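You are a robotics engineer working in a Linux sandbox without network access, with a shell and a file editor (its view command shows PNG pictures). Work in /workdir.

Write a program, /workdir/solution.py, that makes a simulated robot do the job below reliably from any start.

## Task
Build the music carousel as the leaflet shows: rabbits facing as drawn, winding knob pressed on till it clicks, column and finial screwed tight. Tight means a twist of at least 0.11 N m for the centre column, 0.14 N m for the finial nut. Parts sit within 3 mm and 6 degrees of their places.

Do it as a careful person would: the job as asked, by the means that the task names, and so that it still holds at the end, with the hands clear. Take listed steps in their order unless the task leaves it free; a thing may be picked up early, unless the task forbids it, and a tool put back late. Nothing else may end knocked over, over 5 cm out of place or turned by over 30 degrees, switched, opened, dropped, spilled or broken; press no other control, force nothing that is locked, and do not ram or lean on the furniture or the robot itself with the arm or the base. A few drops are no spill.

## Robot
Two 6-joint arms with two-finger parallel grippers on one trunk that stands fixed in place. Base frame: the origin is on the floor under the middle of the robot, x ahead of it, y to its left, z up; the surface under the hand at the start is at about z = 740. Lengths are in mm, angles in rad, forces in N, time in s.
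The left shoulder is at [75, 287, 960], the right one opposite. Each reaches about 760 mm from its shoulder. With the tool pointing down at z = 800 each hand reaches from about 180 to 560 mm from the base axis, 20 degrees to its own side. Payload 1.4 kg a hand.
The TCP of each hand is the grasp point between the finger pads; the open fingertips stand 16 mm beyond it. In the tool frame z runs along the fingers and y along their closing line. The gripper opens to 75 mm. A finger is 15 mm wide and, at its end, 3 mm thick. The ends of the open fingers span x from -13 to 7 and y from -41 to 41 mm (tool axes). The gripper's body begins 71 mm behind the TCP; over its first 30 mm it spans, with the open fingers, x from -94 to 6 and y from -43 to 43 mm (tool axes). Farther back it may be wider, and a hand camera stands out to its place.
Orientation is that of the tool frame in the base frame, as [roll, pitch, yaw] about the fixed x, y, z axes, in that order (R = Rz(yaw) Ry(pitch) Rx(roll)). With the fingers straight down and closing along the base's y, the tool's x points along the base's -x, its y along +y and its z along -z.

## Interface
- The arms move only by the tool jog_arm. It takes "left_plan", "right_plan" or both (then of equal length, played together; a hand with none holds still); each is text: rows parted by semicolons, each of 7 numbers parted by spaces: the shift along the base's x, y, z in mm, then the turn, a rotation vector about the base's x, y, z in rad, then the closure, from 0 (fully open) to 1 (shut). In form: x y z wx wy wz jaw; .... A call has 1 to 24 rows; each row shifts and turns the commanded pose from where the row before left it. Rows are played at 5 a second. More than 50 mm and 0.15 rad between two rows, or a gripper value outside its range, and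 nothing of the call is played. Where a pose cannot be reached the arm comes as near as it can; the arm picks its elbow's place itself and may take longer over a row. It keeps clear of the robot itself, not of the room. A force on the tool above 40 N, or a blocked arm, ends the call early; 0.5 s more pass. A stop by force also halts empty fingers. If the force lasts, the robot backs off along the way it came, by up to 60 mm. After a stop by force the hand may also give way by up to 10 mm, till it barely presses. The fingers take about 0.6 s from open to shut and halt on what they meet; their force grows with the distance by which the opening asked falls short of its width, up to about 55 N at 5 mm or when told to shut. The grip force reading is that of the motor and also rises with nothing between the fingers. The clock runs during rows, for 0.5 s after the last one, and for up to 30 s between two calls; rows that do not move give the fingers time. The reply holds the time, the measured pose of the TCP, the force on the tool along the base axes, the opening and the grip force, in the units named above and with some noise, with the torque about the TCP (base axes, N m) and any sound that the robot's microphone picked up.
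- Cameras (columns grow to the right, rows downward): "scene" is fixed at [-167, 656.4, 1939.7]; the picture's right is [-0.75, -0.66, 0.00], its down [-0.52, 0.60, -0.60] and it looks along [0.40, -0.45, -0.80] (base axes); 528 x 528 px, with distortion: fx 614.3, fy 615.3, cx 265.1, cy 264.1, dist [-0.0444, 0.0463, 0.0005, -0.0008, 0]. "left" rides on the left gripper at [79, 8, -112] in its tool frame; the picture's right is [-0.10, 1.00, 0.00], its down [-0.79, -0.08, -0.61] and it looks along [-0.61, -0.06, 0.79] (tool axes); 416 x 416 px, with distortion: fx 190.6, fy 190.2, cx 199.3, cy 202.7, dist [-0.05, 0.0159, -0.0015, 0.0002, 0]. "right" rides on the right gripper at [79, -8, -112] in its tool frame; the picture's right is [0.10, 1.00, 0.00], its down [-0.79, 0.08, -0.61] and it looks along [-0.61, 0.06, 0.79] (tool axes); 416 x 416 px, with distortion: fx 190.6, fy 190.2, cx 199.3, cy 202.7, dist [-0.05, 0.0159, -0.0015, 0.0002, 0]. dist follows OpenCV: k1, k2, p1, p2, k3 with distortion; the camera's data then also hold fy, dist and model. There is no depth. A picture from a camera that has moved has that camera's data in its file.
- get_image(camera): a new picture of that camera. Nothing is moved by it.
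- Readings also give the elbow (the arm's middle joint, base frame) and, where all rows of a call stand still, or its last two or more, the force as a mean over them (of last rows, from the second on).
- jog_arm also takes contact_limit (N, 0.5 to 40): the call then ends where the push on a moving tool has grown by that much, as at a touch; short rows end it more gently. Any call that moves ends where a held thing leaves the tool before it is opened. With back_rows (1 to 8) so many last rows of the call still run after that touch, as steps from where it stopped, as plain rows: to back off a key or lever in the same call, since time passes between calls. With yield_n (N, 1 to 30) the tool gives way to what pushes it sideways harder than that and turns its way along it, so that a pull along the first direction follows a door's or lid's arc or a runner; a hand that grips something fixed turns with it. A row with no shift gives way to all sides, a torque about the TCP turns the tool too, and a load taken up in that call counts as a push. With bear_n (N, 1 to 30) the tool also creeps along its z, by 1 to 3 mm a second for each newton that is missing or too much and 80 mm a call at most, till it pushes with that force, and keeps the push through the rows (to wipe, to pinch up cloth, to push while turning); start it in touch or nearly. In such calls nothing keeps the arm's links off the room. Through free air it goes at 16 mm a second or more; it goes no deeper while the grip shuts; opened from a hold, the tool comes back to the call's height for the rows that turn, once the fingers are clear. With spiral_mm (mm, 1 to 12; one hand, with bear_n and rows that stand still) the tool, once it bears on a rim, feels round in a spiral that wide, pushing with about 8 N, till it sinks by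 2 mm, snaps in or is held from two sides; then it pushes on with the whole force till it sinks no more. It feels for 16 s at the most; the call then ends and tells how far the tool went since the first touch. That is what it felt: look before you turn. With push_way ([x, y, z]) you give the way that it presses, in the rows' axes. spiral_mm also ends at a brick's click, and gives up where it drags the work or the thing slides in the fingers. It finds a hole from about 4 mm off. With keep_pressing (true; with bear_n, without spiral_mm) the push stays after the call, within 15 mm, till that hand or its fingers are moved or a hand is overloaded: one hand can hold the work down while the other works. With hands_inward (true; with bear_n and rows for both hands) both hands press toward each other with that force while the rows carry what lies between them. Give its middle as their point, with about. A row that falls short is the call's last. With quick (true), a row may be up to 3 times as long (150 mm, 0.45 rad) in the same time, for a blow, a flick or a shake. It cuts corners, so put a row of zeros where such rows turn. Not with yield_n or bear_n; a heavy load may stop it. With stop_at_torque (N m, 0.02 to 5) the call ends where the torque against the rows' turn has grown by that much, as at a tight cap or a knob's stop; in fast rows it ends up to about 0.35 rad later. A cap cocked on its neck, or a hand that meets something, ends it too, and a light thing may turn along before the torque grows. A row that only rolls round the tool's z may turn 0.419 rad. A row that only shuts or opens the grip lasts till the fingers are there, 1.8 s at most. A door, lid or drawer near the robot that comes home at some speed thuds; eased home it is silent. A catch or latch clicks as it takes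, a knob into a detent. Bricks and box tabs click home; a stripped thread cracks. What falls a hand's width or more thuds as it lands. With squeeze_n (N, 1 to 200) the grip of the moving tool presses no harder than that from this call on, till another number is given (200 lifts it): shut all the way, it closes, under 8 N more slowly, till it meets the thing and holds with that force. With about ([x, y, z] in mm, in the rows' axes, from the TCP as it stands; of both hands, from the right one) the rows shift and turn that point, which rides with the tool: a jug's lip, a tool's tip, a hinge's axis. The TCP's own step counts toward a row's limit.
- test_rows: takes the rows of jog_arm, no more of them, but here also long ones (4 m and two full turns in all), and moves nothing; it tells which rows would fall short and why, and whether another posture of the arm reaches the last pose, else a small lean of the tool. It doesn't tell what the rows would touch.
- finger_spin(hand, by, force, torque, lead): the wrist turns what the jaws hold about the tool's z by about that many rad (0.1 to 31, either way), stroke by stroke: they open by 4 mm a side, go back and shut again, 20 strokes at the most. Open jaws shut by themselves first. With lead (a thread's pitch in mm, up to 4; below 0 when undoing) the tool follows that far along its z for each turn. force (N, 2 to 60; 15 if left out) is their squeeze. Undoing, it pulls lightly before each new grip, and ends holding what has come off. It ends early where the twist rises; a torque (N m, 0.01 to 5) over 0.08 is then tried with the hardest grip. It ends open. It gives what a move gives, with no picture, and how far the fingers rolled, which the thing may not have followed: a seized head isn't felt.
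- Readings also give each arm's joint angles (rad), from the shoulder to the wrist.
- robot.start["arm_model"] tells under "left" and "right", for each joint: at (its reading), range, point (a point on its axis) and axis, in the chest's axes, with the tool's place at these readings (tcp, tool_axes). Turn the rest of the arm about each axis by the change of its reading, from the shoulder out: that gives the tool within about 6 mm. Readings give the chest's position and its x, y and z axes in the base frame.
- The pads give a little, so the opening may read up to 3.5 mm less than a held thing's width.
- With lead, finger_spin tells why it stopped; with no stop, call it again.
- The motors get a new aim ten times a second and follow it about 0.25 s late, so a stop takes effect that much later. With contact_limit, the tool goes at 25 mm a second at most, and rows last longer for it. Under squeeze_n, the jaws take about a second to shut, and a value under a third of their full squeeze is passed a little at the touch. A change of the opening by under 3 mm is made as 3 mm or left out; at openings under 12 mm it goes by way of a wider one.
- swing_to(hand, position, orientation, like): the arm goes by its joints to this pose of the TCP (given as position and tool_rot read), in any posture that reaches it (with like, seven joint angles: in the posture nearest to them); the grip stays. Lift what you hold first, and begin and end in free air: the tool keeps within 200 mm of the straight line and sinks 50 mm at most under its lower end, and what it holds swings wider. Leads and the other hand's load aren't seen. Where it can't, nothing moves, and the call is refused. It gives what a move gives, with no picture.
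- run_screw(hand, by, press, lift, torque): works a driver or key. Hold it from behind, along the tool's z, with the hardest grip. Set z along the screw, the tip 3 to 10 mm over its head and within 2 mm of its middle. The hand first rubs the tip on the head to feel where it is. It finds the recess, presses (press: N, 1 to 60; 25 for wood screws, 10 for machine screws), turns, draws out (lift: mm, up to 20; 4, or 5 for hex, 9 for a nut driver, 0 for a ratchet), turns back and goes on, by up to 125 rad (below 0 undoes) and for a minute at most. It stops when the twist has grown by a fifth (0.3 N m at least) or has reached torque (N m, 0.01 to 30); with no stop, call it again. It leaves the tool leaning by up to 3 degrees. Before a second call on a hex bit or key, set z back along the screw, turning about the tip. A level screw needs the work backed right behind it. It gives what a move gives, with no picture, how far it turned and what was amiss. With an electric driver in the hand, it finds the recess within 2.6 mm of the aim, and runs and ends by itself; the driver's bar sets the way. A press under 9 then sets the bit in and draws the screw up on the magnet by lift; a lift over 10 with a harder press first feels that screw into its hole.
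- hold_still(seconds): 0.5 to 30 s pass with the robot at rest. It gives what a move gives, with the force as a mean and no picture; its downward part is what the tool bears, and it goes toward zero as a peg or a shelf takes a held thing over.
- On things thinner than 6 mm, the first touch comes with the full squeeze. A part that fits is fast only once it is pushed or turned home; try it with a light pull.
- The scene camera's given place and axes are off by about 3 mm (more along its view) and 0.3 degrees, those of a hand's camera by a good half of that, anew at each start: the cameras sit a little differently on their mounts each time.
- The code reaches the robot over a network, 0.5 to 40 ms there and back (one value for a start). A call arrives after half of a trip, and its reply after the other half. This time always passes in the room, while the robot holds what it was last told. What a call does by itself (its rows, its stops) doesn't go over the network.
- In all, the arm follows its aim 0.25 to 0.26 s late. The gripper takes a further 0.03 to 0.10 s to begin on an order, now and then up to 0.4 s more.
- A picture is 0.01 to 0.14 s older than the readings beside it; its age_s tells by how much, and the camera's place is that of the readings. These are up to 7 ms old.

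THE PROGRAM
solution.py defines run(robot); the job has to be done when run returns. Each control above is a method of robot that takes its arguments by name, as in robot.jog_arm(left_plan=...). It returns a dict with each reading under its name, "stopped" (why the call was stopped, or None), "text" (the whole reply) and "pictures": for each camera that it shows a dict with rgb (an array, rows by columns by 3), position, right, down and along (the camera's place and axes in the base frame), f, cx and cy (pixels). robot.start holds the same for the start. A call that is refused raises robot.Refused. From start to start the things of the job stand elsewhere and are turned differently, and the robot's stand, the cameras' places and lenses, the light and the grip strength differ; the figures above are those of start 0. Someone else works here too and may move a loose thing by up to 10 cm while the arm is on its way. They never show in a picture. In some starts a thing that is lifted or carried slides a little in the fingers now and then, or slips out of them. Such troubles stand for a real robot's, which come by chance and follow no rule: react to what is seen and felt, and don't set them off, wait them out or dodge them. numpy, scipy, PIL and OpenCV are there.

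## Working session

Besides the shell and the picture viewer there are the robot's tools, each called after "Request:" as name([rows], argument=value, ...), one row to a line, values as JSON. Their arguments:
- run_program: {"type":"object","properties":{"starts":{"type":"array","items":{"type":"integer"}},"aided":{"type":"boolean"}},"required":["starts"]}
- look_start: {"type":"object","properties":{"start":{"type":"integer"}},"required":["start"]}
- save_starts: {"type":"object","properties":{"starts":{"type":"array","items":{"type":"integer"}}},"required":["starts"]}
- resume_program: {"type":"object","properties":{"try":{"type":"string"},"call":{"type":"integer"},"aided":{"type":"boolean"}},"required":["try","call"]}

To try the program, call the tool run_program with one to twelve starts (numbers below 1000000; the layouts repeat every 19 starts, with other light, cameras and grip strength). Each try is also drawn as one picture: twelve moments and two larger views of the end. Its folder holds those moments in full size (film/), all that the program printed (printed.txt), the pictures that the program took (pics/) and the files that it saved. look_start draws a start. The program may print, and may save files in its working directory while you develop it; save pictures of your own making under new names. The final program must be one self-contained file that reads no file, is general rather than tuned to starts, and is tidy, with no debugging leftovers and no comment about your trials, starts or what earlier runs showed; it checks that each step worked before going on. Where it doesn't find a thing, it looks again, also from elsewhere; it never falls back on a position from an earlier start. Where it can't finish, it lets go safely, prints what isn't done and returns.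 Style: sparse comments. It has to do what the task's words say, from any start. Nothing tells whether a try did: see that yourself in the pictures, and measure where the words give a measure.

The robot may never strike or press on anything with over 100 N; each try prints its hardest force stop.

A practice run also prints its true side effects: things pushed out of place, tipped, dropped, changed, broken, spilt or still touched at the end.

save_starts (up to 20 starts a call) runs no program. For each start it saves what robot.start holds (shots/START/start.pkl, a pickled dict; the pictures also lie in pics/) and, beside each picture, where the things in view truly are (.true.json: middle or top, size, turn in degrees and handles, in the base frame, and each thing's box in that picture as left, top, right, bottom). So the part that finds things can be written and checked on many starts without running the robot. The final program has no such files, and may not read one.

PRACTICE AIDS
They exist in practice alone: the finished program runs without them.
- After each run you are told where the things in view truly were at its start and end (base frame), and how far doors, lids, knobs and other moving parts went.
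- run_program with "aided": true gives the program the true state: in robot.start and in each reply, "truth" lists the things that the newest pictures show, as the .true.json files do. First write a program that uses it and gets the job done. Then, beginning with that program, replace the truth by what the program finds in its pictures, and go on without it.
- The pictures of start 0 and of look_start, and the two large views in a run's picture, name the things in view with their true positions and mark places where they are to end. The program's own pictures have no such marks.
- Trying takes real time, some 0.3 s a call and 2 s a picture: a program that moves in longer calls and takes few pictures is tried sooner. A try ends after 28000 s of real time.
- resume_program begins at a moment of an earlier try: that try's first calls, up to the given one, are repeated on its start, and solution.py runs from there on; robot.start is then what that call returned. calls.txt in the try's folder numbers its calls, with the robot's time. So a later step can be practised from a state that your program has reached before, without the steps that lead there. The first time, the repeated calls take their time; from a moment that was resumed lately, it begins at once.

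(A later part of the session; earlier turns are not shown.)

```bash
cd /workdir; cat dev/p8_job.py
```

```text
# ---------------------------------------------------------------- the job

# How a part is held: its width there, where the fingers close, how low their tips go, and the part's top.
HOLDS = {
    "movement": (6, (0, 0), 34, 57), "large gear": (18.4, (0, 0), 5.5, 15), "small gear": (15.8, (0, 0), 5.5, 15),
    "deck": (25.7, SPINDLE, 12.3, 22), "tree": (22.6, (0, 0), 17, 49), "knob": (22.2, (0, 0), 4, 17),
    "turntable": (22, (0, 0), 8, 18), "column": (21.8, (0, 0), 50, 96), "rabbit": (10, (0, 0), 23, 46),
    "pole": (7.2, (0, 0), 50, 68), "canopy": (22.4, (0, 0), 25.5, 35), "finial": (20.6, (0, 0), 3, 26),
}
# How far above its seat a part first meets it, and above which height it isn't down.
ENTRIES = {
    "movement": (4.6, 2.4), "large gear": (64, 4), "small gear": (14, 4), "deck": (50, 2.8), "tree": (8, 3.5),
    "knob": (12.5, 5), "turntable": (30, 3.5), "column": (11.5, 7.5), "rabbit": (7, 3), "pole": (10.4, 4),
    "canopy": (43, 3), "finial": (9.6, 7),
}
TIGHT = {"column": 0.11, "finial": 0.14}
FREE_TURNING = ("tree", "knob", "column", "pole", "finial")
SLIDE = np.array([3, 0.3, 3, 1 * DEG, 6 * DEG, 2 * DEG])
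CREEP = np.array([0.15, 0.05, 0.15, 0.1 * DEG, 0.35 * DEG, 0.3 * DEG])


def hold_pose(x, y, floor, yaw, tilt):
    """The tool's pose in a part's frame, with the pads' ends on the line x, y and their lowest corner at floor."""
    R = tool_axes(yaw, tilt)
    low = (np.array([(FRONT, 0, 14), (2, 0, TIP), (-4, 0, TIP), (-19, 0, 0)]) @ R.T)[:, 2].min()
    return pose(R, [*((x, y) - (R @ [-1.5, 0, 10])[:2]), floor - low])


def holds_for(kind):
    """The ways to hold a part, each with a cost."""
    _, (x, y), floor, _ = HOLDS[kind]
    yaws, shifts = ((0, 180), (0, -5, 5)) if kind == "rabbit" else (range(0, 360, 15), (0,))
    return [(hold_pose(x + shift, y, floor, yaw * DEG, tilt * DEG), (tilt / 14) ** 2 + (shift / 8) ** 2)
            for yaw in yaws for shift in shifts for tilt in range(-28, 43, 7)]


def above(T, height):
    return at(z=height) @ T


def upright(T):
    return at(*T[:3, 3], yaw_of(T))


def heading_of(tool):
    return np.arctan2(-tool[1, 0], -tool[0, 0])


def lean(T):
    return np.arccos(np.clip(T[2, 2], -1, 1))


def base_of(arm):
    return np.array([60, -300 * SIDE[arm.hand], 0])


def strain(hand, T, lift):
    """How awkward it is for an arm to be at T and above it."""
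    q = np.array([joints(hand, above(T, h)) for h in (0, lift)])
    room = np.minimum(q - LOW, HIGH - q).min(0)
    if room.min() < 0.06:
        return np.inf
    return 12 * (np.maximum(0.45 - room, 0) ** 2).sum() + 0.35 * q[0, 5] ** 2 + q[0, 4] ** 2


class Job:
    def __init__(self, robot):
        self.robot, self.world = robot, World()
        self.arms = [Arm(robot, self.world, hand) for hand in SIDE]
        self.scene = self.world.enrol(Thing("camera", None, View(robot.start["pictures"]["scene"]).given),
                                      spread(3.5, 4, 0.3, 0.3))
        self.parts, self.bodies, self.known = {}, [], []
        self.ends = table_ends(self.first_views())

    def first_views(self):
        return [(view, view.given) for view in map(View, self.robot.start["pictures"].values())]

    # -------- moving about

    def travel(self, arm, T, margin=18):
        """Goes to T over whatever stands between."""
        P, start = gripper_points(max(arm.opening, 75 * (1 - arm.jaw))), arm.pose()
        if arm.held:
            P = np.vstack([P, apply(arm.held.local, arm.held.shape.edges(np.array([0, 0, 500.0]), 6)[0])])
        for height in np.arange(min(start[2, 3], T[2, 3]), 1060, 12):
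            ends = [above(end, max(height - end[2, 3], 0)) for end in (start, T)]
            a, b = (np.clip(joints(arm.hand, end), LOW, HIGH) for end in ends)
            count = int(norm(start[:3, 3] - T[:3, 3]) / 20 + np.abs(a - b).max() / 0.3) + 2
            if all(self.world.clearance(apply(forward(arm.hand, a + (b - a) * u), P), [arm.held]) > margin
                   for u in np.linspace(0, 1, count)):
                break
        up = arm.straight(start, ends[0], 20) if height > start[2, 3] + 1 else []
        down = arm.straight(ends[1], T, 16) if height > T[2, 3] + 1 else []
        arm.follow(up + arm.arc(a, b) + down)

    def park(self, arm):
        """Draws an arm in and turns it aside, but not past the table's end."""
        fits = [a for a in np.arange(0, 1.5, 0.05) if 285 * np.sin(a) + 48 * np.cos(a) < self.ends[arm.hand] - 340]
        heading = -SIDE[arm.hand] * max(fits, default=0)
        T = pose(tool_axes(heading, 0), base_of(arm) + [175 * np.cos(heading), 175 * np.sin(heading), 985])
        if norm(gap(T, arm.pose())[:3]) > 25:
            self.travel(arm, T)

    def settle(self, arm, goal, point, within, pace=6.0):
        """Moves till a point of the tool lies where goal() wants it, going by the readings."""
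        for _ in range(3):
            arm.line(goal(), pace, point)
            miss = apply(goal(), point) - apply(arm.pose(), point)
            log("  settle", miss)
            if norm(miss * [1, 1, 0.4]) < within:
                break

    def align(self, arm, goal, point, within, tries=3):
        """The same, going by pictures."""
        for _ in range(tries):
            self.settle(arm, goal, point, 0.8 * within)
            self.look(arm)
            miss = apply(goal(), point) - apply(arm.pose(), point)
            log("align", miss)
            if norm(miss * [1, 1, 0.4]) < within:
                break

    # -------- seeing

    def look(self, arm):
        """Takes a picture, and follows what has been pushed aside or has slid in the fingers."""
        view = arm.look()
        sight = (view, arm.camera, arm.gripper)
        for body in self.bodies:
            shown, seen = self.world.matched(body)
            if body.parent is None and shown > 150 and seen < 0.45 * shown:
                log("poor", body.kind, shown, seen)
                if not self.world.recheck(*sight, body, spread(5, yaw=4), 1.4) and seen < 0.25 * shown:
                    self.world.recheck(*sight, body, spread(30, yaw=12), 2)
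        if arm.held:
            self.world.recheck(*sight, arm.held, SLIDE, 1.35, PADS)
        return view

    def overview(self):
        for arm in self.arms:
            self.park(arm)
        return View(self.robot.get_image(camera="scene")["pictures"]["scene"])

    def survey(self):
        for name in ("case", *LAYOUT):
            body = self.world.enrol(Thing(name, None, at(z=TABLE)), np.zeros(6))
            self.bodies.append(body)
            for kind, x, y in LAYOUT.get(name, ()):
                part = self.world.enrol(Thing(kind, body, at(x, y, 5)), spread(0.4, yaw=0.5))
                self.parts.setdefault(kind, []).append(part)
        self.case = self.bodies[0]
        log("ends", self.ends)
        view = self.overview()
        for body in self.bodies:
            self.find(body, view, self.first_views())

    def fits(self, body, view, camera, screens, cameras, sigma):
        """Whether a picture bears out where the pictures of cameras put the case or a tray."""
        saved = self.world.save()
        self.world.put(body, None, locate(self.world.family(body), cameras), sigma)
        self.world.observe(view, camera, self.world.family(body), screens)
        shown, seen = self.world.matched(body)
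        log("located", body.kind, body.local[:2, 3], yaw_of(body.local) / DEG, shown, seen)
        if seen > 0.55 * shown + 10:
            return True
        self.world.restore(saved)
        return False

    def find(self, body, view, others):
        """Finds the case or a tray in the scene camera's picture, or else looks for it with the hands."""
        scene = [(view, self.scene.pose())]
        if (self.fits(body, view, self.scene, (), scene, spread(10, yaw=3))
                or self.fits(body, view, self.scene, (), scene + others, spread(20, yaw=7))):
            return
        guess = locate(self.world.family(body), scene + others)[:3, 3]
        for spot in (guess, *([500, y, TABLE] for y in (0, -300, 300, -600))):
            arm = min(self.arms, key=lambda a: norm((spot - base_of(a))[:2]))
            if abs(spot[1]) < self.ends[arm.hand] - 150:
                self.ready(arm, spot)
                self.travel(arm, self.viewpoint(arm, spot, 0, 0.3, 1000))
                view = arm.look()
                if self.fits(body, view, arm.camera, arm.gripper, [(view, arm.camera.pose())], spread(14, yaw=5)):
                    return
        raise Trouble(f"the {body.kind} can't be found")

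    def viewpoint(self, arm, spot, turn=0.0, tilt=0.0, z=950):
        base = base_of(arm)
        heading = np.arctan2(*(spot - base)[1::-1])
        reach = np.clip(norm((spot - base)[:2]) - 60, 230, 400)
        return pose(tool_axes(heading + turn, tilt), base + [reach * np.cos(heading), reach * np.sin(heading), z])

    def ready(self, arm, spot):
        """Clears the way for an arm. At its first use it views the kit from three sides, which shows its errors."""
        for other in self.arms:
            if other is not arm:
                self.park(other)
        if arm not in self.known:
            for turn, tilt, z in ((0, 0, 950), (0.5, 0.25, 930), (-0.5, 0.1, 910)):
                self.travel(arm, self.viewpoint(arm, spot, turn, tilt, z))
                arm.look(calibrate=True)
            self.known.append(arm)

    def present(self, arm, view, part):
        evidence = Comparison(view, arm.camera.pose(), self.world.things + arm.gripper, part).evidence(part.pose())
        return evidence.mean() if len(evidence) > 8 else 0.0

    # -------- taking hold

    def choose(self, part, start, seats, holds, width, rise):
        """The cost, arm, hold and seat that are easiest to reach at both ends and leave the gripper clear."""
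        options = []
        for arm in self.arms:
            for hold, cost in holds:
                first = cost + strain(arm.hand, start @ hold, 60)
                if first < np.inf:
                    options += [(first + 1.5 * strain(arm.hand, seat.pose() @ hold, rise), arm, hold, seat)
                                for seat in seats]
        options.sort(key=lambda o: o[0])
        wide, narrow, best = gripper_points(width + 14), gripper_points(width + 6), (np.inf, None, None, None)
        for cost, arm, hold, seat in options[:300]:
            if cost >= best[0]:
                break
            room = min(self.world.clearance(apply(above(T @ hold, h), P), [part])
                       for T, P in ((start, wide), (seat.pose(), narrow)) for h in (0, 15))
            cost += 3 * max(4 - room, 0) + 0.05 * max(12 - room, 0) * (room > 6)
            if cost < best[0] and room > 0.5:
                best = (cost, arm, hold, seat)
        log("choose", part.kind, best[0], best[1] and (best[1].hand, "tilt", np.arcsin(best[2][2, 0]) / -DEG,
            [joints(best[1].hand, T @ best[2]) for T in (start, best[3].pose())]))
        return best

    def take(self, arm, part, hold, width, top):
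        def goal(height=0.0):
            return above(part.pose() @ hold, height)
        clear = top - hold[2, 3] + TIP
        self.ready(arm, part.pose()[:3, 3])
        arm.jaw = 1 - (width + 14) / 75
        self.travel(arm, goal(clear + 30))
        self.world.loosen(part, spread(1, yaw=1))
        view = self.look(arm)
        log("seen", part.kind, part.seen, part.shown, self.present(arm, view, part))
        if part.seen < 0.4 and not self.world.recheck(view, arm.camera, arm.gripper, part, spread(6, yaw=10), 1.6):
            if part.seen < 0.15 or self.present(arm, view, part) < 0:
                raise Trouble(f"the {part.kind} isn't where it was")
        self.settle(arm, lambda: goal(clear + 4), PADS, 3.5, 10)
        self.align(arm, lambda: goal(0.5), PADS, 1.4)
        local, planned = inv(arm.pose()) @ part.pose(), inv(hold)
        arm.grip(0)
        log("grip", arm.opening, width, gap(local, planned))
        if abs(arm.opening - width + 1) > 3:
            raise Trouble(f"the {part.kind} isn't between the fingers")
        local = pose(rot(gap(local, planned)[3:] * [0, 1, 0]) @ planned[:3, :3], local[:3, 3])
        local[1, 3] = planned[1, 3]
        self.world.put(part, arm, local, np.array([0.3, 0.2, 0.3, 0.5 * DEG, 0.8 * DEG, 1.0 * DEG]), PADS)
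        arm.held = part

    def release(self, arm, parent, local, sigma):
        arm.relax()
        part, arm.held = arm.held, None
        self.world.put(part, parent, local, sigma)
        arm.grip(arm.opening + (7 if part.kind == "rabbit" else 10))

    def draw_case(self):
        """Slides the case, by a wall, to where the hands can stand upright over it."""
        T, trays = self.case.pose(), self.bodies[1:]
        outline = self.case.shape.edges(np.array([0, 0, 500.0]), 15)[0] * [1, 1, 0] + [0, 0, 8]

        def effort(p):
            far = [min(max(norm((tray.pose()[:3, 3] - base_of(arm))[:2]) - 450, 0) ** 2 / 4
                       + max(norm(p - base_of(arm)[:2]) - 385, 0) ** 2 for arm in self.arms) for tray in trays]
            return far[0] + 2 * far[1] + 3 * norm(p - T[:2, 3])
        spots = [np.array([x, y]) for x in np.arange(335, 470, 15) for y in T[1, 3] + np.arange(-120, 121, 10)]
        for spot in sorted(spots, key=effort):
            if effort(spot) > effort(T[:2, 3]) - 1500:
                return
            if all(self.world.clearance(apply(at(*(spot + u * (T[:2, 3] - spot)), TABLE, yaw_of(T)), outline)
                                        + [0, 0, 2], [self.case]) > 9 for u in (0, 0.2, 0.4, 0.6)):
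                break
        log("spot", spot)
        goal = Thing("seat", None, at(*spot, TABLE, yaw_of(T)))
        holds = [(hold_pose(side * 91, y, 22, np.pi / 2, tilt * DEG), (tilt / 15) ** 2 + (y / 50) ** 2)
                 for side in (-1, 1) for y in (-40, -20, 0) for tilt in (0, 10, 20, 30)]
        _, arm, hold, _ = self.choose(self.case, T, [goal], holds, 14, 60)
        self.take(arm, self.case, hold, 8, 44)
        arm.touching = True
        arm.line(goal.pose() @ hold, 12)
        beyond = np.clip(gap(goal.pose() @ hold, arm.pose())[:2], -25, 25)
        arm.line(at(*beyond) @ goal.pose() @ hold, 8)
        T = upright(self.case.pose())
        T[2, 3] = TABLE
        self.release(arm, None, T, spread(4, yaw=3))
        arm.line(above(arm.pose(), 70), 14)
        self.look(arm)
        log("case", self.case.pose()[:3, 3], yaw_of(self.case.pose()) / DEG, self.case.seen)

    # -------- fitting a part

    def carry(self, arm, part, hold, seat, entry):
        width, _, _, top = HOLDS[part.kind]
        self.take(arm, part, hold, width, top)
        arm.line(above(arm.pose(), 22), 6)
        self.look(arm)
        log("held", part.seen, part.shown, gap(part.local, inv(hold)) * [1, 1, 1, 57, 57, 57], arm.opening)
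        self.world.loosen(part, CREEP, PADS)
        self.world.loosen(seat.parent, spread(0.2, yaw=0.6 if seat.parent.kind == "turntable" else 0.1))
        self.world.loosen(self.case, spread(0.5, yaw=0.3))
        self.travel(arm, above(seat.pose() @ inv(part.local), entry + 20))
        self.look(arm)
        log("held", part.seen, part.shown, gap(part.local, inv(hold)) * [1, 1, 1, 57, 57, 57], arm.opening)

    def insert(self, arm, seat, entry, down):
        """Lowers the held part into its seat. Where it catches, it is jiggled, or lifted and aimed anew."""
        part = arm.held
        nose = (*HOLDS[part.kind][1], 0)
        level, arm.clicked = entry, False

        def goal(height, x=0.0, y=0.0, turn=0.0):
            heading = at(yaw=heading_of(arm.pose()))
            shift = at(*apply(heading, [x, y, height]))
            return shift @ seat.pose() @ at(*nose) @ at(yaw=turn * DEG) @ inv(at(*nose)) @ inv(part.local)

        def miss():
            return apply(part.pose(), nose) - apply(seat.pose(), nose)
        for aim in ((0, 0, 0), (0, 0, 0), (1.3, 0, 1), (-1.3, 0, -1), (0, 1.2, -1), (0, -1.2, 1), (2.4, 0, 0),
                    (-2.4, 0, 0)):
            point, deep = apply(part.local, nose), max(level - 10, -1.5)
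            self.align(arm, lambda: goal(level + 4, *aim), point, 0.9)
            arm.line(goal(deep, *aim), 1.7, point)
            log("entered", miss(), "level", level)
            if miss()[2] > max(level - 4, down):
                arm.touching = True
                arm.follow([(arm.solve(goal(deep, 3 * np.cos(a), 3 * np.sin(a)), point), np.zeros(6))
                            for a in np.arange(12) * np.pi / 4] + [(arm.solve(goal(deep), point), np.zeros(6))])
                arm.touching = False
                log("jiggled", miss())
            if deep > -1.5 and miss()[2] < level - 4:
                arm.line(goal(-1.5), 4, point, push=1)
            self.world.loosen(part, CREEP, PADS)
            self.look(arm)
            log("down", miss(), part.seen)
            if miss()[2] < down and norm(miss()[:2]) < 4:
                return
            level = min(miss()[2] + 2, entry) if down < miss()[2] and norm(miss()[:2]) < 4 else entry
            self.world.loosen(part, SLIDE / 4, PADS)
            arm.line(above(arm.pose(), level + 4 - miss()[2]), 4, point)
        raise Trouble(f"the {part.kind} doesn't go in")

    def press_home(self, arm):
        T, point = arm.pose(), arm.held.local[:3, 3]
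        arm.grip(0, 60)
        arm.touching = True
        for force in (9, 15, 21, 26, 30, 33):
            if not arm.clicked:
                arm.line(T, 2, point, push=force, rest=2)
                log("press", force, gap(arm.pose(), T)[:3], arm.reply[arm.hand + "_contact_force"])
        arm.relax()

    def leave(self, arm, seat, down):
        """Lets go, and checks that the part has stayed in its seat."""
        part, local = arm.held, upright(seat.local)
        self.release(arm, seat.parent, local, spread(0.5, down / 2, 1.5, 2.5))
        arm.line(above(arm.pose(), 45), 9)
        view = self.look(arm)
        if part.seen < 0.5:
            self.world.recheck(view, arm.camera, arm.gripper, part, spread(2.5, 4, 6, 8), 1.4)
        off = gap(part.local, local)
        log("placed", part.kind, off * [1, 1, 1, 57, 57, 57], part.seen, part.shown, self.present(arm, view, part))
        if part.seen < 0.25 and self.present(arm, view, part) < 0:
            raise Trouble(f"the {part.kind} has left its seat")
        if off[2] > down + 0.5 or norm(off[:2]) > 3.5 or lean(part.local) > 7 * DEG:
            raise Trouble(f"the {part.kind} isn't down in its seat")
        self.world.put(part, seat.parent, local, spread(0.5, 0.4, 1.5 if part.kind == "pole" else 0.5, 2.5))
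        self.world.observe(view, arm.camera, [part], arm.gripper)

    def mount(self, part, parent, local):
        entry, down = ENTRIES[part.kind]
        turns = range(0, 360, 30) if part.kind in FREE_TURNING else (0,)
        seats = [Thing("seat", parent, local @ at(yaw=turn * DEG)) for turn in turns]
        holds, width = holds_for(part.kind), HOLDS[part.kind][0]
        cost, arm, hold, seat = self.choose(part, part.pose(), seats, holds, width, entry + 20)
        if cost > 14:
            self.turn_round(part, seats, holds, cost)
            cost, arm, hold, seat = self.choose(part, part.pose(), seats, holds, width, entry + 20)
        if not arm:
            raise Trouble(f"no way to carry the {part.kind}")
        self.carry(arm, part, hold, seat, entry)
        self.insert(arm, seat, entry, down)
        if part.kind == "knob":
            self.press_home(arm)
        self.leave(arm, seat, down)
        if part.kind == "knob" and not arm.clicked:
            raise Trouble("the knob hasn't clicked")

    def turn_round(self, part, seats, holds, direct):
        """Stands a part on a free piece of a tray, where that makes for a better hold."""
        width, best = HOLDS[part.kind][0], (direct - 4, None)
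        ring = np.array([(35 * np.cos(a), 35 * np.sin(a), 45) for a in np.arange(12) * np.pi / 6])
        spots = [(tray, x, y) for tray in self.bodies[1:] for x in (-100, 0, 100) for y in (-90, 0, 90)
                 if self.world.clearance(apply(tray.pose() @ at(x, y), ring), [part]) > 28]
        spots.sort(key=lambda s: min(norm((apply(s[0].pose(), [*s[1:], 0]) - base_of(arm))[:2])
                                     + norm((part.pose()[:3, 3] - base_of(arm))[:2]) for arm in self.arms))
        for tray, x, y in spots[:2]:
            for turn in range(0, 360, 20):
                stand = Thing("seat", tray, at(x, y, 5, turn * DEG))
                second = self.choose(part, stand.pose(), seats, holds, width, 30)[0]
                if second < best[0]:
                    first, *way = self.choose(part, part.pose(), [stand], holds, width, 30)
                    best = min(best, (first + second, way), key=lambda b: b[0])
        if best[1]:
            arm, hold, stand = best[1]
            self.carry(arm, part, hold, stand, 0)
            self.insert(arm, stand, 2, 2)
            self.leave(arm, stand, 3)

    def tighten(self, part):
        """Turns a part clockwise, stroke by stroke, till the fingers slip on it at more than the twist asked for."""
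        width, floor = HOLDS[part.kind][0], {"column": 50, "finial": 4.5}[part.kind]
        arm = min(self.arms, key=lambda a: norm((part.pose()[:3, 3] - base_of(a))[:2]))
        self.ready(arm, part.pose()[:3, 3])
        heading = np.arctan2(*(part.pose()[:3, 3] - base_of(arm))[1::-1])
        squeeze, wanted = 30, 0.075 + 1.15 * TIGHT[part.kind]

        def grasp(turn, height=0.0):
            return pose(tool_axes(heading - turn, 0), apply(part.pose(), [0, 0, floor + TIP + height]))

        def stroke(a, b, push=0.0):
            load = np.array([0, 0, -push, 0, 0, 0])
            turns = np.linspace(a, b, int(abs(b - a) / 0.143) + 2)[1:]
            return [(np.clip(joints(arm.hand, grasp(turn)), LOW, HIGH), load) for turn in turns]
        arm.jaw = 1 - (width + 14) / 75
        self.travel(arm, grasp(-1.65, 45))
        for count in range(14):
            self.align(arm, lambda: grasp(-1.65), PADS, 1.3, 2)
            arm.grip(0, squeeze)
            log("stroke", count, arm.opening, part.local[:3, 3], part.seen)
            if abs(arm.opening - width + 1) > 3:
                raise Trouble(f"the {part.kind} isn't between the fingers")
            arm.touching, turn = True, -1.65
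            while turn < 1.3:
                free = arm.follow(stroke(turn, 1.6, 1), 1, stop_at_torque=0.17)
                turn = wrap(heading - heading_of(arm.pose()))
                log("turned", turn, free, arm.reply[arm.hand + "_moment"], (arm.pose() - grasp(turn))[:3, 3])
                if free and arm.reply[arm.hand + "_moment"][2] < 0.12:
                    break
                for _ in range(4):
                    arm.follow(stroke(turn, turn + 0.05) + stroke(turn + 0.05, turn + 0.1))
                    turn, twist = turn + 0.1, arm.twist()
                    log("twist", twist, squeeze, arm.reply[arm.hand + "_grasp_force"])
                    if twist > wanted:
                        arm.relax()
                        arm.grip(width + 14)
                        arm.line(above(arm.pose(), 45), 9)
                        self.world.loosen(self.case, spread(2, yaw=3))
                        self.look(arm)
                        log("tight", part.local[:3, 3], part.seen)
                        return
                    if twist < 0.1:
                        break
                    squeeze += 6
                    arm.grip(0, squeeze)
            arm.relax()
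            arm.grip(width + 14)
            self.world.loosen(part, spread(0.1, 0.7, 0.3))
            arm.follow(stroke(turn, -1.65))
        raise Trouble(f"the {part.kind} doesn't come tight")

    def steps(self):
        P = self.parts
        case, deck, table, canopy = self.case, P["deck"][0], P["turntable"][0], P["canopy"][0]
        yield self.draw_case, ()
        yield self.mount, (P["movement"][0], case, at(*SHAFT, 8))
        yield self.mount, (P["large gear"][0], case, at(*SPINDLE, 26))
        yield self.mount, (P["small gear"][0], case, at(*PIN, 26))
        yield self.mount, (deck, case, at(0, 0, 38))
        for tree, place in zip(P["tree"], TREES):
            yield self.mount, (tree, deck, at(*place, 11))
        yield self.mount, (P["knob"][0], deck, at(*SHAFT, 14))
        yield self.mount, (table, deck, at(*SPINDLE, 22))
        yield self.mount, (P["column"][0], table, at(z=18.5))
        yield self.tighten, (P["column"][0],)
        for rabbit, saddle in zip(P["rabbit"], SADDLES):
            yield self.mount, (rabbit, table, saddle @ pose(rot([4 * DEG, 0, 0]), [0, 0, 6]))
        for pole, socket in zip(P["pole"], SOCKETS):
            yield self.mount, (pole, table, socket @ at(z=6))
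        yield self.mount, (canopy, table, at(z=70))
        yield self.mount, (P["finial"][0], canopy, at(z=34.8))
        yield self.tighten, (P["finial"][0],)
        yield self.overview, ()
```

```bash
cd /workdir; cat dev/p0_head.py dev/p1_shape.py dev/p2_parts.py
```

```text
"""Builds the music carousel of the leaflet, guided by models fitted to the pictures."""
from copy import copy
from functools import cached_property

import cv2
import numpy as np
from scipy.linalg import block_diag
from scipy.spatial import ConvexHull
from scipy.spatial.transform import Rotation

TABLE = 740.0
DEG = np.pi / 180


# ---------------------------------------------------------------- poses

def rot(v):
    return cv2.Rodrigues(np.array(v, float))[0]


def rotvec(R):
    return Rotation.from_matrix(R).as_rotvec()


def pose(R, p):
    T = np.eye(4)
    T[:3, :3], T[:3, 3] = R, p
    return T


def at(x=0.0, y=0.0, z=0.0, yaw=0.0):
    return pose(rot([0, 0, yaw]), [x, y, z])


def inv(T):
    return pose(T[:3, :3].T, -T[:3, :3].T @ T[:3, 3])


def apply(T, P):
    return np.asarray(P, float) @ T[:3, :3].T + T[:3, 3]


def yaw_of(T):
    return np.arctan2(T[1, 0] - T[0, 1], T[0, 0] + T[1, 1])


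def wrap(a, period=2 * np.pi):
    return (a + period / 2) % period - period / 2


def nudged(T, d):
    """T shifted by d[:3] and turned by d[3:] about its own origin, in the outer axes."""
    return pose(rot(d[3:]) @ T[:3, :3], T[:3, 3] + d[:3])


def gap(A, B):
    """The nudge that takes B to A."""
    return np.r_[A[:3, 3] - B[:3, 3], rotvec(A[:3, :3] @ B[:3, :3].T)]


def norm(v):
    return float(np.linalg.norm(v))


def unit(v):
    return v / np.maximum(np.linalg.norm(v, axis=-1, keepdims=True), 1e-9)


# ---------------------------------------------------------------- shapes

class Shape:
    """A rigid thing made of turned profiles and convex blocks."""

    def __init__(self):
        self.cones, self.hulls, self.circles, self.lines = [], [], [], []
        self.corners = []

    def turned(self, colour, profile, x=0.0, y=0.0, creases=None):
        """Profile points (r, z) run up the outside and inward over the top."""
        for a, b in zip(profile, profile[1:]):
            self.cones.append((x, y, *a, *b, *colour))
        for i, (r, z) in enumerate(profile):
            if r > 0 and (creases is None or i in creases):
                self.circles.append((x, y, r, z))
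            self.corners += [(x - r, y - r, z), (x + r, y + r, z)]
        return self

    def tube(self, colour, outer, inner, z0, z1, x=0.0, y=0.0):
        self.turned(colour, [(outer, z0), (outer, z1), (inner, z1)], x, y)
        if inner:
            self.turned(np.multiply(colour, 0.35), [(inner, z1), (inner, z0), (0, z0 + 0.01)], x, y, creases=())
        return self

    def block(self, colour, points, edges=True):
        P = np.array(points, float)
        planes = ConvexHull(P).equations
        planes = planes[np.sort(np.unique(planes.round(3) + 0.0, axis=0, return_index=True)[1])]
        self.hulls.append((planes, colour))
        on = (np.abs(P @ planes[:, :3].T + planes[:, 3]) < 0.02).astype(int)
        if edges:
            self.lines += [(P[i], P[j]) for i, j in zip(*np.nonzero(np.triu(on @ on.T >= 2, 1)))]
        self.corners += list(P)
        return self

    def box(self, colour, a, b, z0, z1, T=np.eye(4), edges=True):
        corners = [(x, y, z) for x in (-a / 2, a / 2) for y in (-b / 2, b / 2) for z in (z0, z1)]
        return self.block(colour, apply(T, corners), edges)

    def frame(self, colour, a, b, wall, z0, z1, T=np.eye(4)):
        """Four walls round an opening of a by b."""
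        for s in (-1, 1):
            self.box(colour, a + 2 * wall, wall, z0, z1, T @ at(0, s * (b + wall) / 2), False)
            self.box(colour, wall, b, z0, z1, T @ at(s * (a + wall) / 2), False)
        for w in (0, wall):
            ring = [(sx * (a / 2 + w), sy * (b / 2 + w)) for sx, sy in ((-1, -1), (1, -1), (1, 1), (-1, 1))]
            for p, q in zip(ring, ring[1:] + ring[:1]):
                for line in ([(*p, z0), (*q, z0)], [(*p, z1), (*q, z1)], [(*p, z0), (*p, z1)]):
                    self.lines.append(tuple(apply(T, line)))
        return self

    @cached_property
    def ball(self):
        lo, hi = np.min(self.corners, 0), np.max(self.corners, 0)
        return (lo + hi) / 2, norm(hi - lo) / 2

    def distance(self, P):
        """About how far each point lies outside the shape."""
        d = np.full(len(P), np.inf)
        for x, y, r0, z0, r1, z1, *_ in self.cones:
            if z1 > z0 + 0.05:
                side = np.hypot(P[:, 0] - x, P[:, 1] - y) - np.interp(P[:, 2], (z0, z1), (r0, r1))
                end = np.maximum(z0 - P[:, 2], P[:, 2] - z1)
                d = np.minimum(d, np.where((side > 0) & (end > 0), np.hypot(side, end), np.maximum(side, end)))
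        for planes, _ in self.hulls:
            d = np.minimum(d, (P @ planes[:, :3].T + planes[:, 3]).max(1))
        return d

    def edges(self, eye, step):
        """Points and tangents along the creases and along the outline as seen from eye."""
        lines = list(self.lines)
        for x, y, r0, z0, r1, z1, *_ in self.cones:
            if abs(z1 - z0) > 0.5:
                c = (r0 + (r1 - r0) * (eye[2] - z0) / (z1 - z0)) / (np.hypot(eye[0] - x, eye[1] - y) + 1e-9)
                for s in (-1, 1) if abs(c) < 1 else ():
                    a = np.arctan2(eye[1] - y, eye[0] - x) + s * np.arccos(c)
                    u, o = np.array([np.cos(a), np.sin(a), 0]), np.array([x, y, 0])
                    lines.append((o + r0 * u + [0, 0, z0], o + r1 * u + [0, 0, z1]))
        P, T = [], []
        for p, q in lines:
            n = int(norm(q - p) / step + 0.613)
            P.append(p + (q - p) * ((np.arange(n) + 0.5) / max(n, 1))[:, None])
            T.append(np.tile(unit(q - p), (n, 1)))
        for x, y, r, z in self.circles:
            n = int(2 * np.pi * r / step) + 3
            a = np.arange(n) * 2 * np.pi / n
            P.append(np.c_[x + r * np.cos(a), y + r * np.sin(a), np.full(n, z)])
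            T.append(np.c_[-np.sin(a), np.cos(a), np.zeros(n)])
        return np.vstack(P), np.vstack(T)

    def cast(self, eye, D):
        """Distance, normal and colour where the rays from eye along D first meet the shape."""
        far, N, C = np.full(len(D), np.inf), np.zeros((len(D), 3)), np.zeros((len(D), 3))
        for x, y, r0, z0, r1, z1, *colour in self.cones:
            ox, oy = eye[0] - x, eye[1] - y
            if abs(z1 - z0) < 0.05:
                t = (z0 - eye[2]) / (D[:, 2] + 1e-12)
                r = np.hypot(ox + t * D[:, 0], oy + t * D[:, 1])
                ok = (r >= min(r0, r1)) & (r <= max(r0, r1))
            else:
                k = (r1 - r0) / (z1 - z0)
                re = r0 + k * (eye[2] - z0)
                a = D[:, 0] ** 2 + D[:, 1] ** 2 - (k * D[:, 2]) ** 2 + 1e-12
                b = ox * D[:, 0] + oy * D[:, 1] - re * k * D[:, 2]
                disc = b * b - a * (ox * ox + oy * oy - re * re)
                t = (-b - np.sign(z1 - z0) * np.sqrt(np.abs(disc))) / a
                z = eye[2] + t * D[:, 2]
                ok = (disc > 0) & (z >= min(z0, z1)) & (z <= max(z0, z1))
            i = np.nonzero(ok & (t > 0) & (t < far))[0]
            if len(i):
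                radial = unit(np.c_[ox + t[i] * D[i, 0], oy + t[i] * D[i, 1]])
                far[i], N[i], C[i] = t[i], unit(np.c_[radial * (z1 - z0), np.full(len(i), r0 - r1)]), colour
        for planes, colour in self.hulls:
            toward = D @ planes[:, :3].T + 1e-12
            t = -(planes[:, :3] @ eye + planes[:, 3]) / toward
            enter = np.where(toward < 0, t, -np.inf)
            t_in = enter.max(1)
            i = np.nonzero((t_in < np.where(toward > 0, t, np.inf).min(1)) & (t_in > 0) & (t_in < far))[0]
            far[i], N[i], C[i] = t_in[i], planes[enter[i].argmax(1), :3], colour
        return far, N, C




# ---------------------------------------------------------------- the kit and the gripper

PINE, WALNUT, MAPLE, BARK = (205, 172, 118), (92, 62, 48), (185, 145, 85), (60, 42, 30)
BRASS, STEEL, AMBER, WHITE = (190, 138, 35), (140, 135, 125), (215, 148, 30), (215, 210, 195)
GREEN, FIR, PINK, BLUE, SLATE = (135, 190, 115), (38, 95, 48), (200, 105, 130), (100, 120, 135), (80, 95, 108)
DARK = (45, 44, 40)

SPINDLE, PIN, SHAFT = (20, 0), (-28, -17), (-58, -28)
TREES = ((-74, 18), (-52, 55))
SADDLES = [at(yaw=k * np.pi / 2) @ at(0, -36) for k in range(4)]
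SOCKETS = [at(yaw=(k + 0.5) * np.pi / 2) @ at(49) for k in range(4)]

# What lies where on each tray.
LAYOUT = {
    "base tray": [("movement", 115, -105), ("large gear", -45, -95), ("small gear", 40, -100), ("deck", -50, 60),
                  ("tree", 110, 20), ("tree", 110, 90), ("knob", -125, -100)],
    "top tray": [("turntable", -85, 75), ("column", 122, -110), ("canopy", 60, 75), ("finial", 130, -15)]
    + [("rabbit", -115 + 65 * k, -45) for k in range(4)] + [("pole", -115 + 55 * k, -110) for k in range(4)],
}


def tray_shape(name):
    s = Shape().box(BLUE, 312, 292, 0, 5, edges=False)
    rim = [(0, 0), (0, 10.1), (1.2, 11.3), (2.8, 11.3), (4, 10.1), (4, 0)]
    for side in (-1, 1):
        s.block(BLUE, [(end * 146, side * (150 - u), z) for u, z in rim for end in (-1, 1)])
        s.block(BLUE, [(side * (160 - u), end * 136, z) for u, z in rim for end in (-1, 1)])
    s.lines = [(p, q) for p, q in s.lines if norm(p - q) > 50]
    cups = {"tree": (8, 5, 5, 13.5), "pole": (8, 5.4, 5, 17), "column": (15, 12.4, 5, 14.7)}
    for kind, x, y in LAYOUT[name]:
        if kind in cups:
            s.tube(SLATE, *cups[kind], x, y)
        elif kind == "rabbit":
            s.frame(SLATE, 27, 13.2, 2.3, 5, 12, at(x, y))
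    return s


def kit_shapes():
    S = {name: tray_shape(name) for name in LAYOUT}
    s = S["case"] = Shape().frame(WALNUT, 174, 134, 8, 0, 44).box(WALNUT, 174, 134, 0, 8)
    s.turned(BRASS, [(7.8, 8), (7.8, 26), (3.7, 26), (3.7, 88.5), (2.2, 90), (0, 90)], *SPINDLE)
    s.turned(BRASS, [(4.9, 8), (4.9, 26), (2.7, 26), (2.7, 39), (1.7, 40), (0, 40)], *PIN)
    s.frame(MAPLE, 44.5, 36.9, 2.4, 8, 12.5, at(*SHAFT))
    s = S["movement"] = Shape().box((85, 80, 75), 41.2, 33.4, 0, 15.2).box(STEEL, 41.1, 33.3, 15, 15.25, edges=False)
    s.tube(BRASS, 10, 0, 18, 21.8).turned((170, 160, 145), [(2.9, 21.8), (2.9, 55.5), (1.9, 56.5), (0, 56.5)])
    S["small gear"] = Shape().turned(WHITE, [(21.2, 0), (21.2, 3.9), (7.9, 3.9)]).tube(WHITE, 7.9, 2.7, 3.9, 15)
    S["large gear"] = Shape().turned(AMBER, [(29, 0), (29, 3.7), (9.2, 3.7)]).tube(AMBER, 9.2, 4.2, 3.7, 15)
    s = S["deck"] = Shape().box(GREEN, 190, 150, 6, 11).tube(MAPLE, 12.9, 4.3, 11, 22, *SPINDLE)
    s.turned((30, 40, 25), [(4.4, 11.02), (0, 11.02)], *SHAFT)
    for place in TREES:
        s.tube(BARK, 7.8, 4, 11, 19, *place)
    s = S["tree"] = Shape().turned(BARK, [(4.2, 0), (4.2, 16)], creases=())
    s.turned(FIR, [(9, 16), (11.3, 20), (11.3, 33.5), (5, 46.8), (0, 49)], creases=(0,))
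    S["knob"] = Shape().turned(BRASS, [(11.1, 0), (11.1, 15.4), (9.7, 17), (0, 17)])
    s = S["turntable"] = Shape().turned((150, 85, 85), [(58.1, 0), (58.1, 6)])
    s.turned(MAPLE, [(58.1, 6), (11, 6)], creases=()).tube(MAPLE, 11, 4.1, 6, 18)
    for saddle, socket in zip(SADDLES, SOCKETS):
        s.frame(PINK, 24.9, 11, 3.1, 6, 12.8, saddle).tube(BRASS, 7.1, 3.9, 6, 16.4, *socket[:2, 3])
    s = S["column"] = Shape().turned(PINK, [(10.9, 58), (10.9, 71.6), (3.9, 71.6)])
    bands = (0, 12, 18, 32, 38, 52, 58)
    for k in range(6):
        s.turned(WHITE if k % 2 else PINK, [(10.9, bands[k]), (10.9, bands[k + 1])], creases=(0,))
    s.turned((140, 100, 25), [(3.9, 71.6), (3.9, 94.4), (2.9, 95.4), (0, 95.4)], creases=(1,))
    s = S["rabbit"] = Shape().box((165, 125, 65), 24.2, 9.7, 0, 11.6).box(PINK, 9, 10.7, 22, 30.4, at(-3.8))
    for outline in ([(-12.5, 12), (-13, 24), (-9, 29.5), (2, 30), (10.5, 24), (10, 12)],
                    [(-13, 15), (-18, 18), (-18, 20), (-13, 21.5)],
                    [(2, 30), (5, 33.5), (10.5, 35), (14, 33.5), (18, 29.5), (17.5, 26.5), (10.5, 24)],
                    [(5, 33.5), (2.5, 43), (4, 45), (9.5, 44.5), (10.5, 35)]):
        s.block(WHITE, [(x, y, z) for x, z in outline for y in (-5, 5)])
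    S["pole"] = Shape().turned(BRASS, [(3.6, 0), (3.6, 67.2), (2.8, 68), (0, 68)], creases=(0, 1))
    s = S["canopy"] = Shape().turned((210, 160, 165), [(60, 0), (60, 10.8), (11.2, 24.6)])
    s.tube(PINK, 11.2, 4.2, 24.6, 34.8)
    S["finial"] = Shape().turned(BRASS, [(10.3, 0), (10.3, 11.7), (2.4, 25.4), (0, 25.4)])
    return S


SHAPES = kit_shapes()

# A finger's sections in the tool frame: z, x of the back edge, y of the inner and of the outer face.
FINGER = np.array([(13.6, -4, -0.2, 2.7), (0, -19.1, 0.4, 5.2), (-12, -28.6, 0.9, 7.2), (-30, -43.6, 1.6, 14.5),
                   (-42, -53.3, 2.1, 19.6), (-50, -68, 2.5, 22.9), (-56, -94, 2.7, 23.7), (-63.3, -94, 3, 24.5)])
FRONT, TIP = 6.5, 16.0


def finger_shape(side, carriage):
    s = Shape()
    levels = [[(x, side * y, z) for x in (FRONT, back) for y in ys] for z, back, *ys in FINGER]
    for lower, upper in zip(levels, levels[1:]):
        s.block(DARK, lower + upper)
    if carriage:
        s.box(DARK, 48.5, 60.6, -69.5, -63.2, at(-19.8, -5.2 * side))
    return s


def palm_shape(side):
    s = Shape().box(DARK, 86, 81.6, -80, -70.6, at(-45, -2.7 * side)).box(DARK, 70, 73.4, -86.9, -80, at(-43.4))
    return s.turned(DARK, [(28.4, -170), (28.4, -86.9)], -44)


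def gripper_points(opening):
    """Points over the fingers, the palm, the wrist and the camera, to keep clear of things."""
    P = []
    for z in np.arange(TIP, -65, -4):
        back, inner, outer = (np.interp(-z, -FINGER[:, 0], FINGER[:, k]) for k in (1, 2, 3))
        P += [(x, side * (opening / 2 + y), z) for side in (-1, 1) for y in (inner, outer)
              for x in np.linspace(back, FRONT, int((FRONT - back) / 6) + 2)]
    P += [(x, y, z) for x in np.linspace(-94, 6, 14) for y in np.linspace(-43, 43, 12) for z in (-64, -100)]
    P += [(x, y, z) for x in (-110, -44, 10) for y in (-45, 0, 45) for z in (-140, -190)]
    P += [(x, y, z) for x in (20, 45, 65, 80, 98) for y in (-22, 0, 22) for z in (-98, -130)]
    return np.array(P)
```

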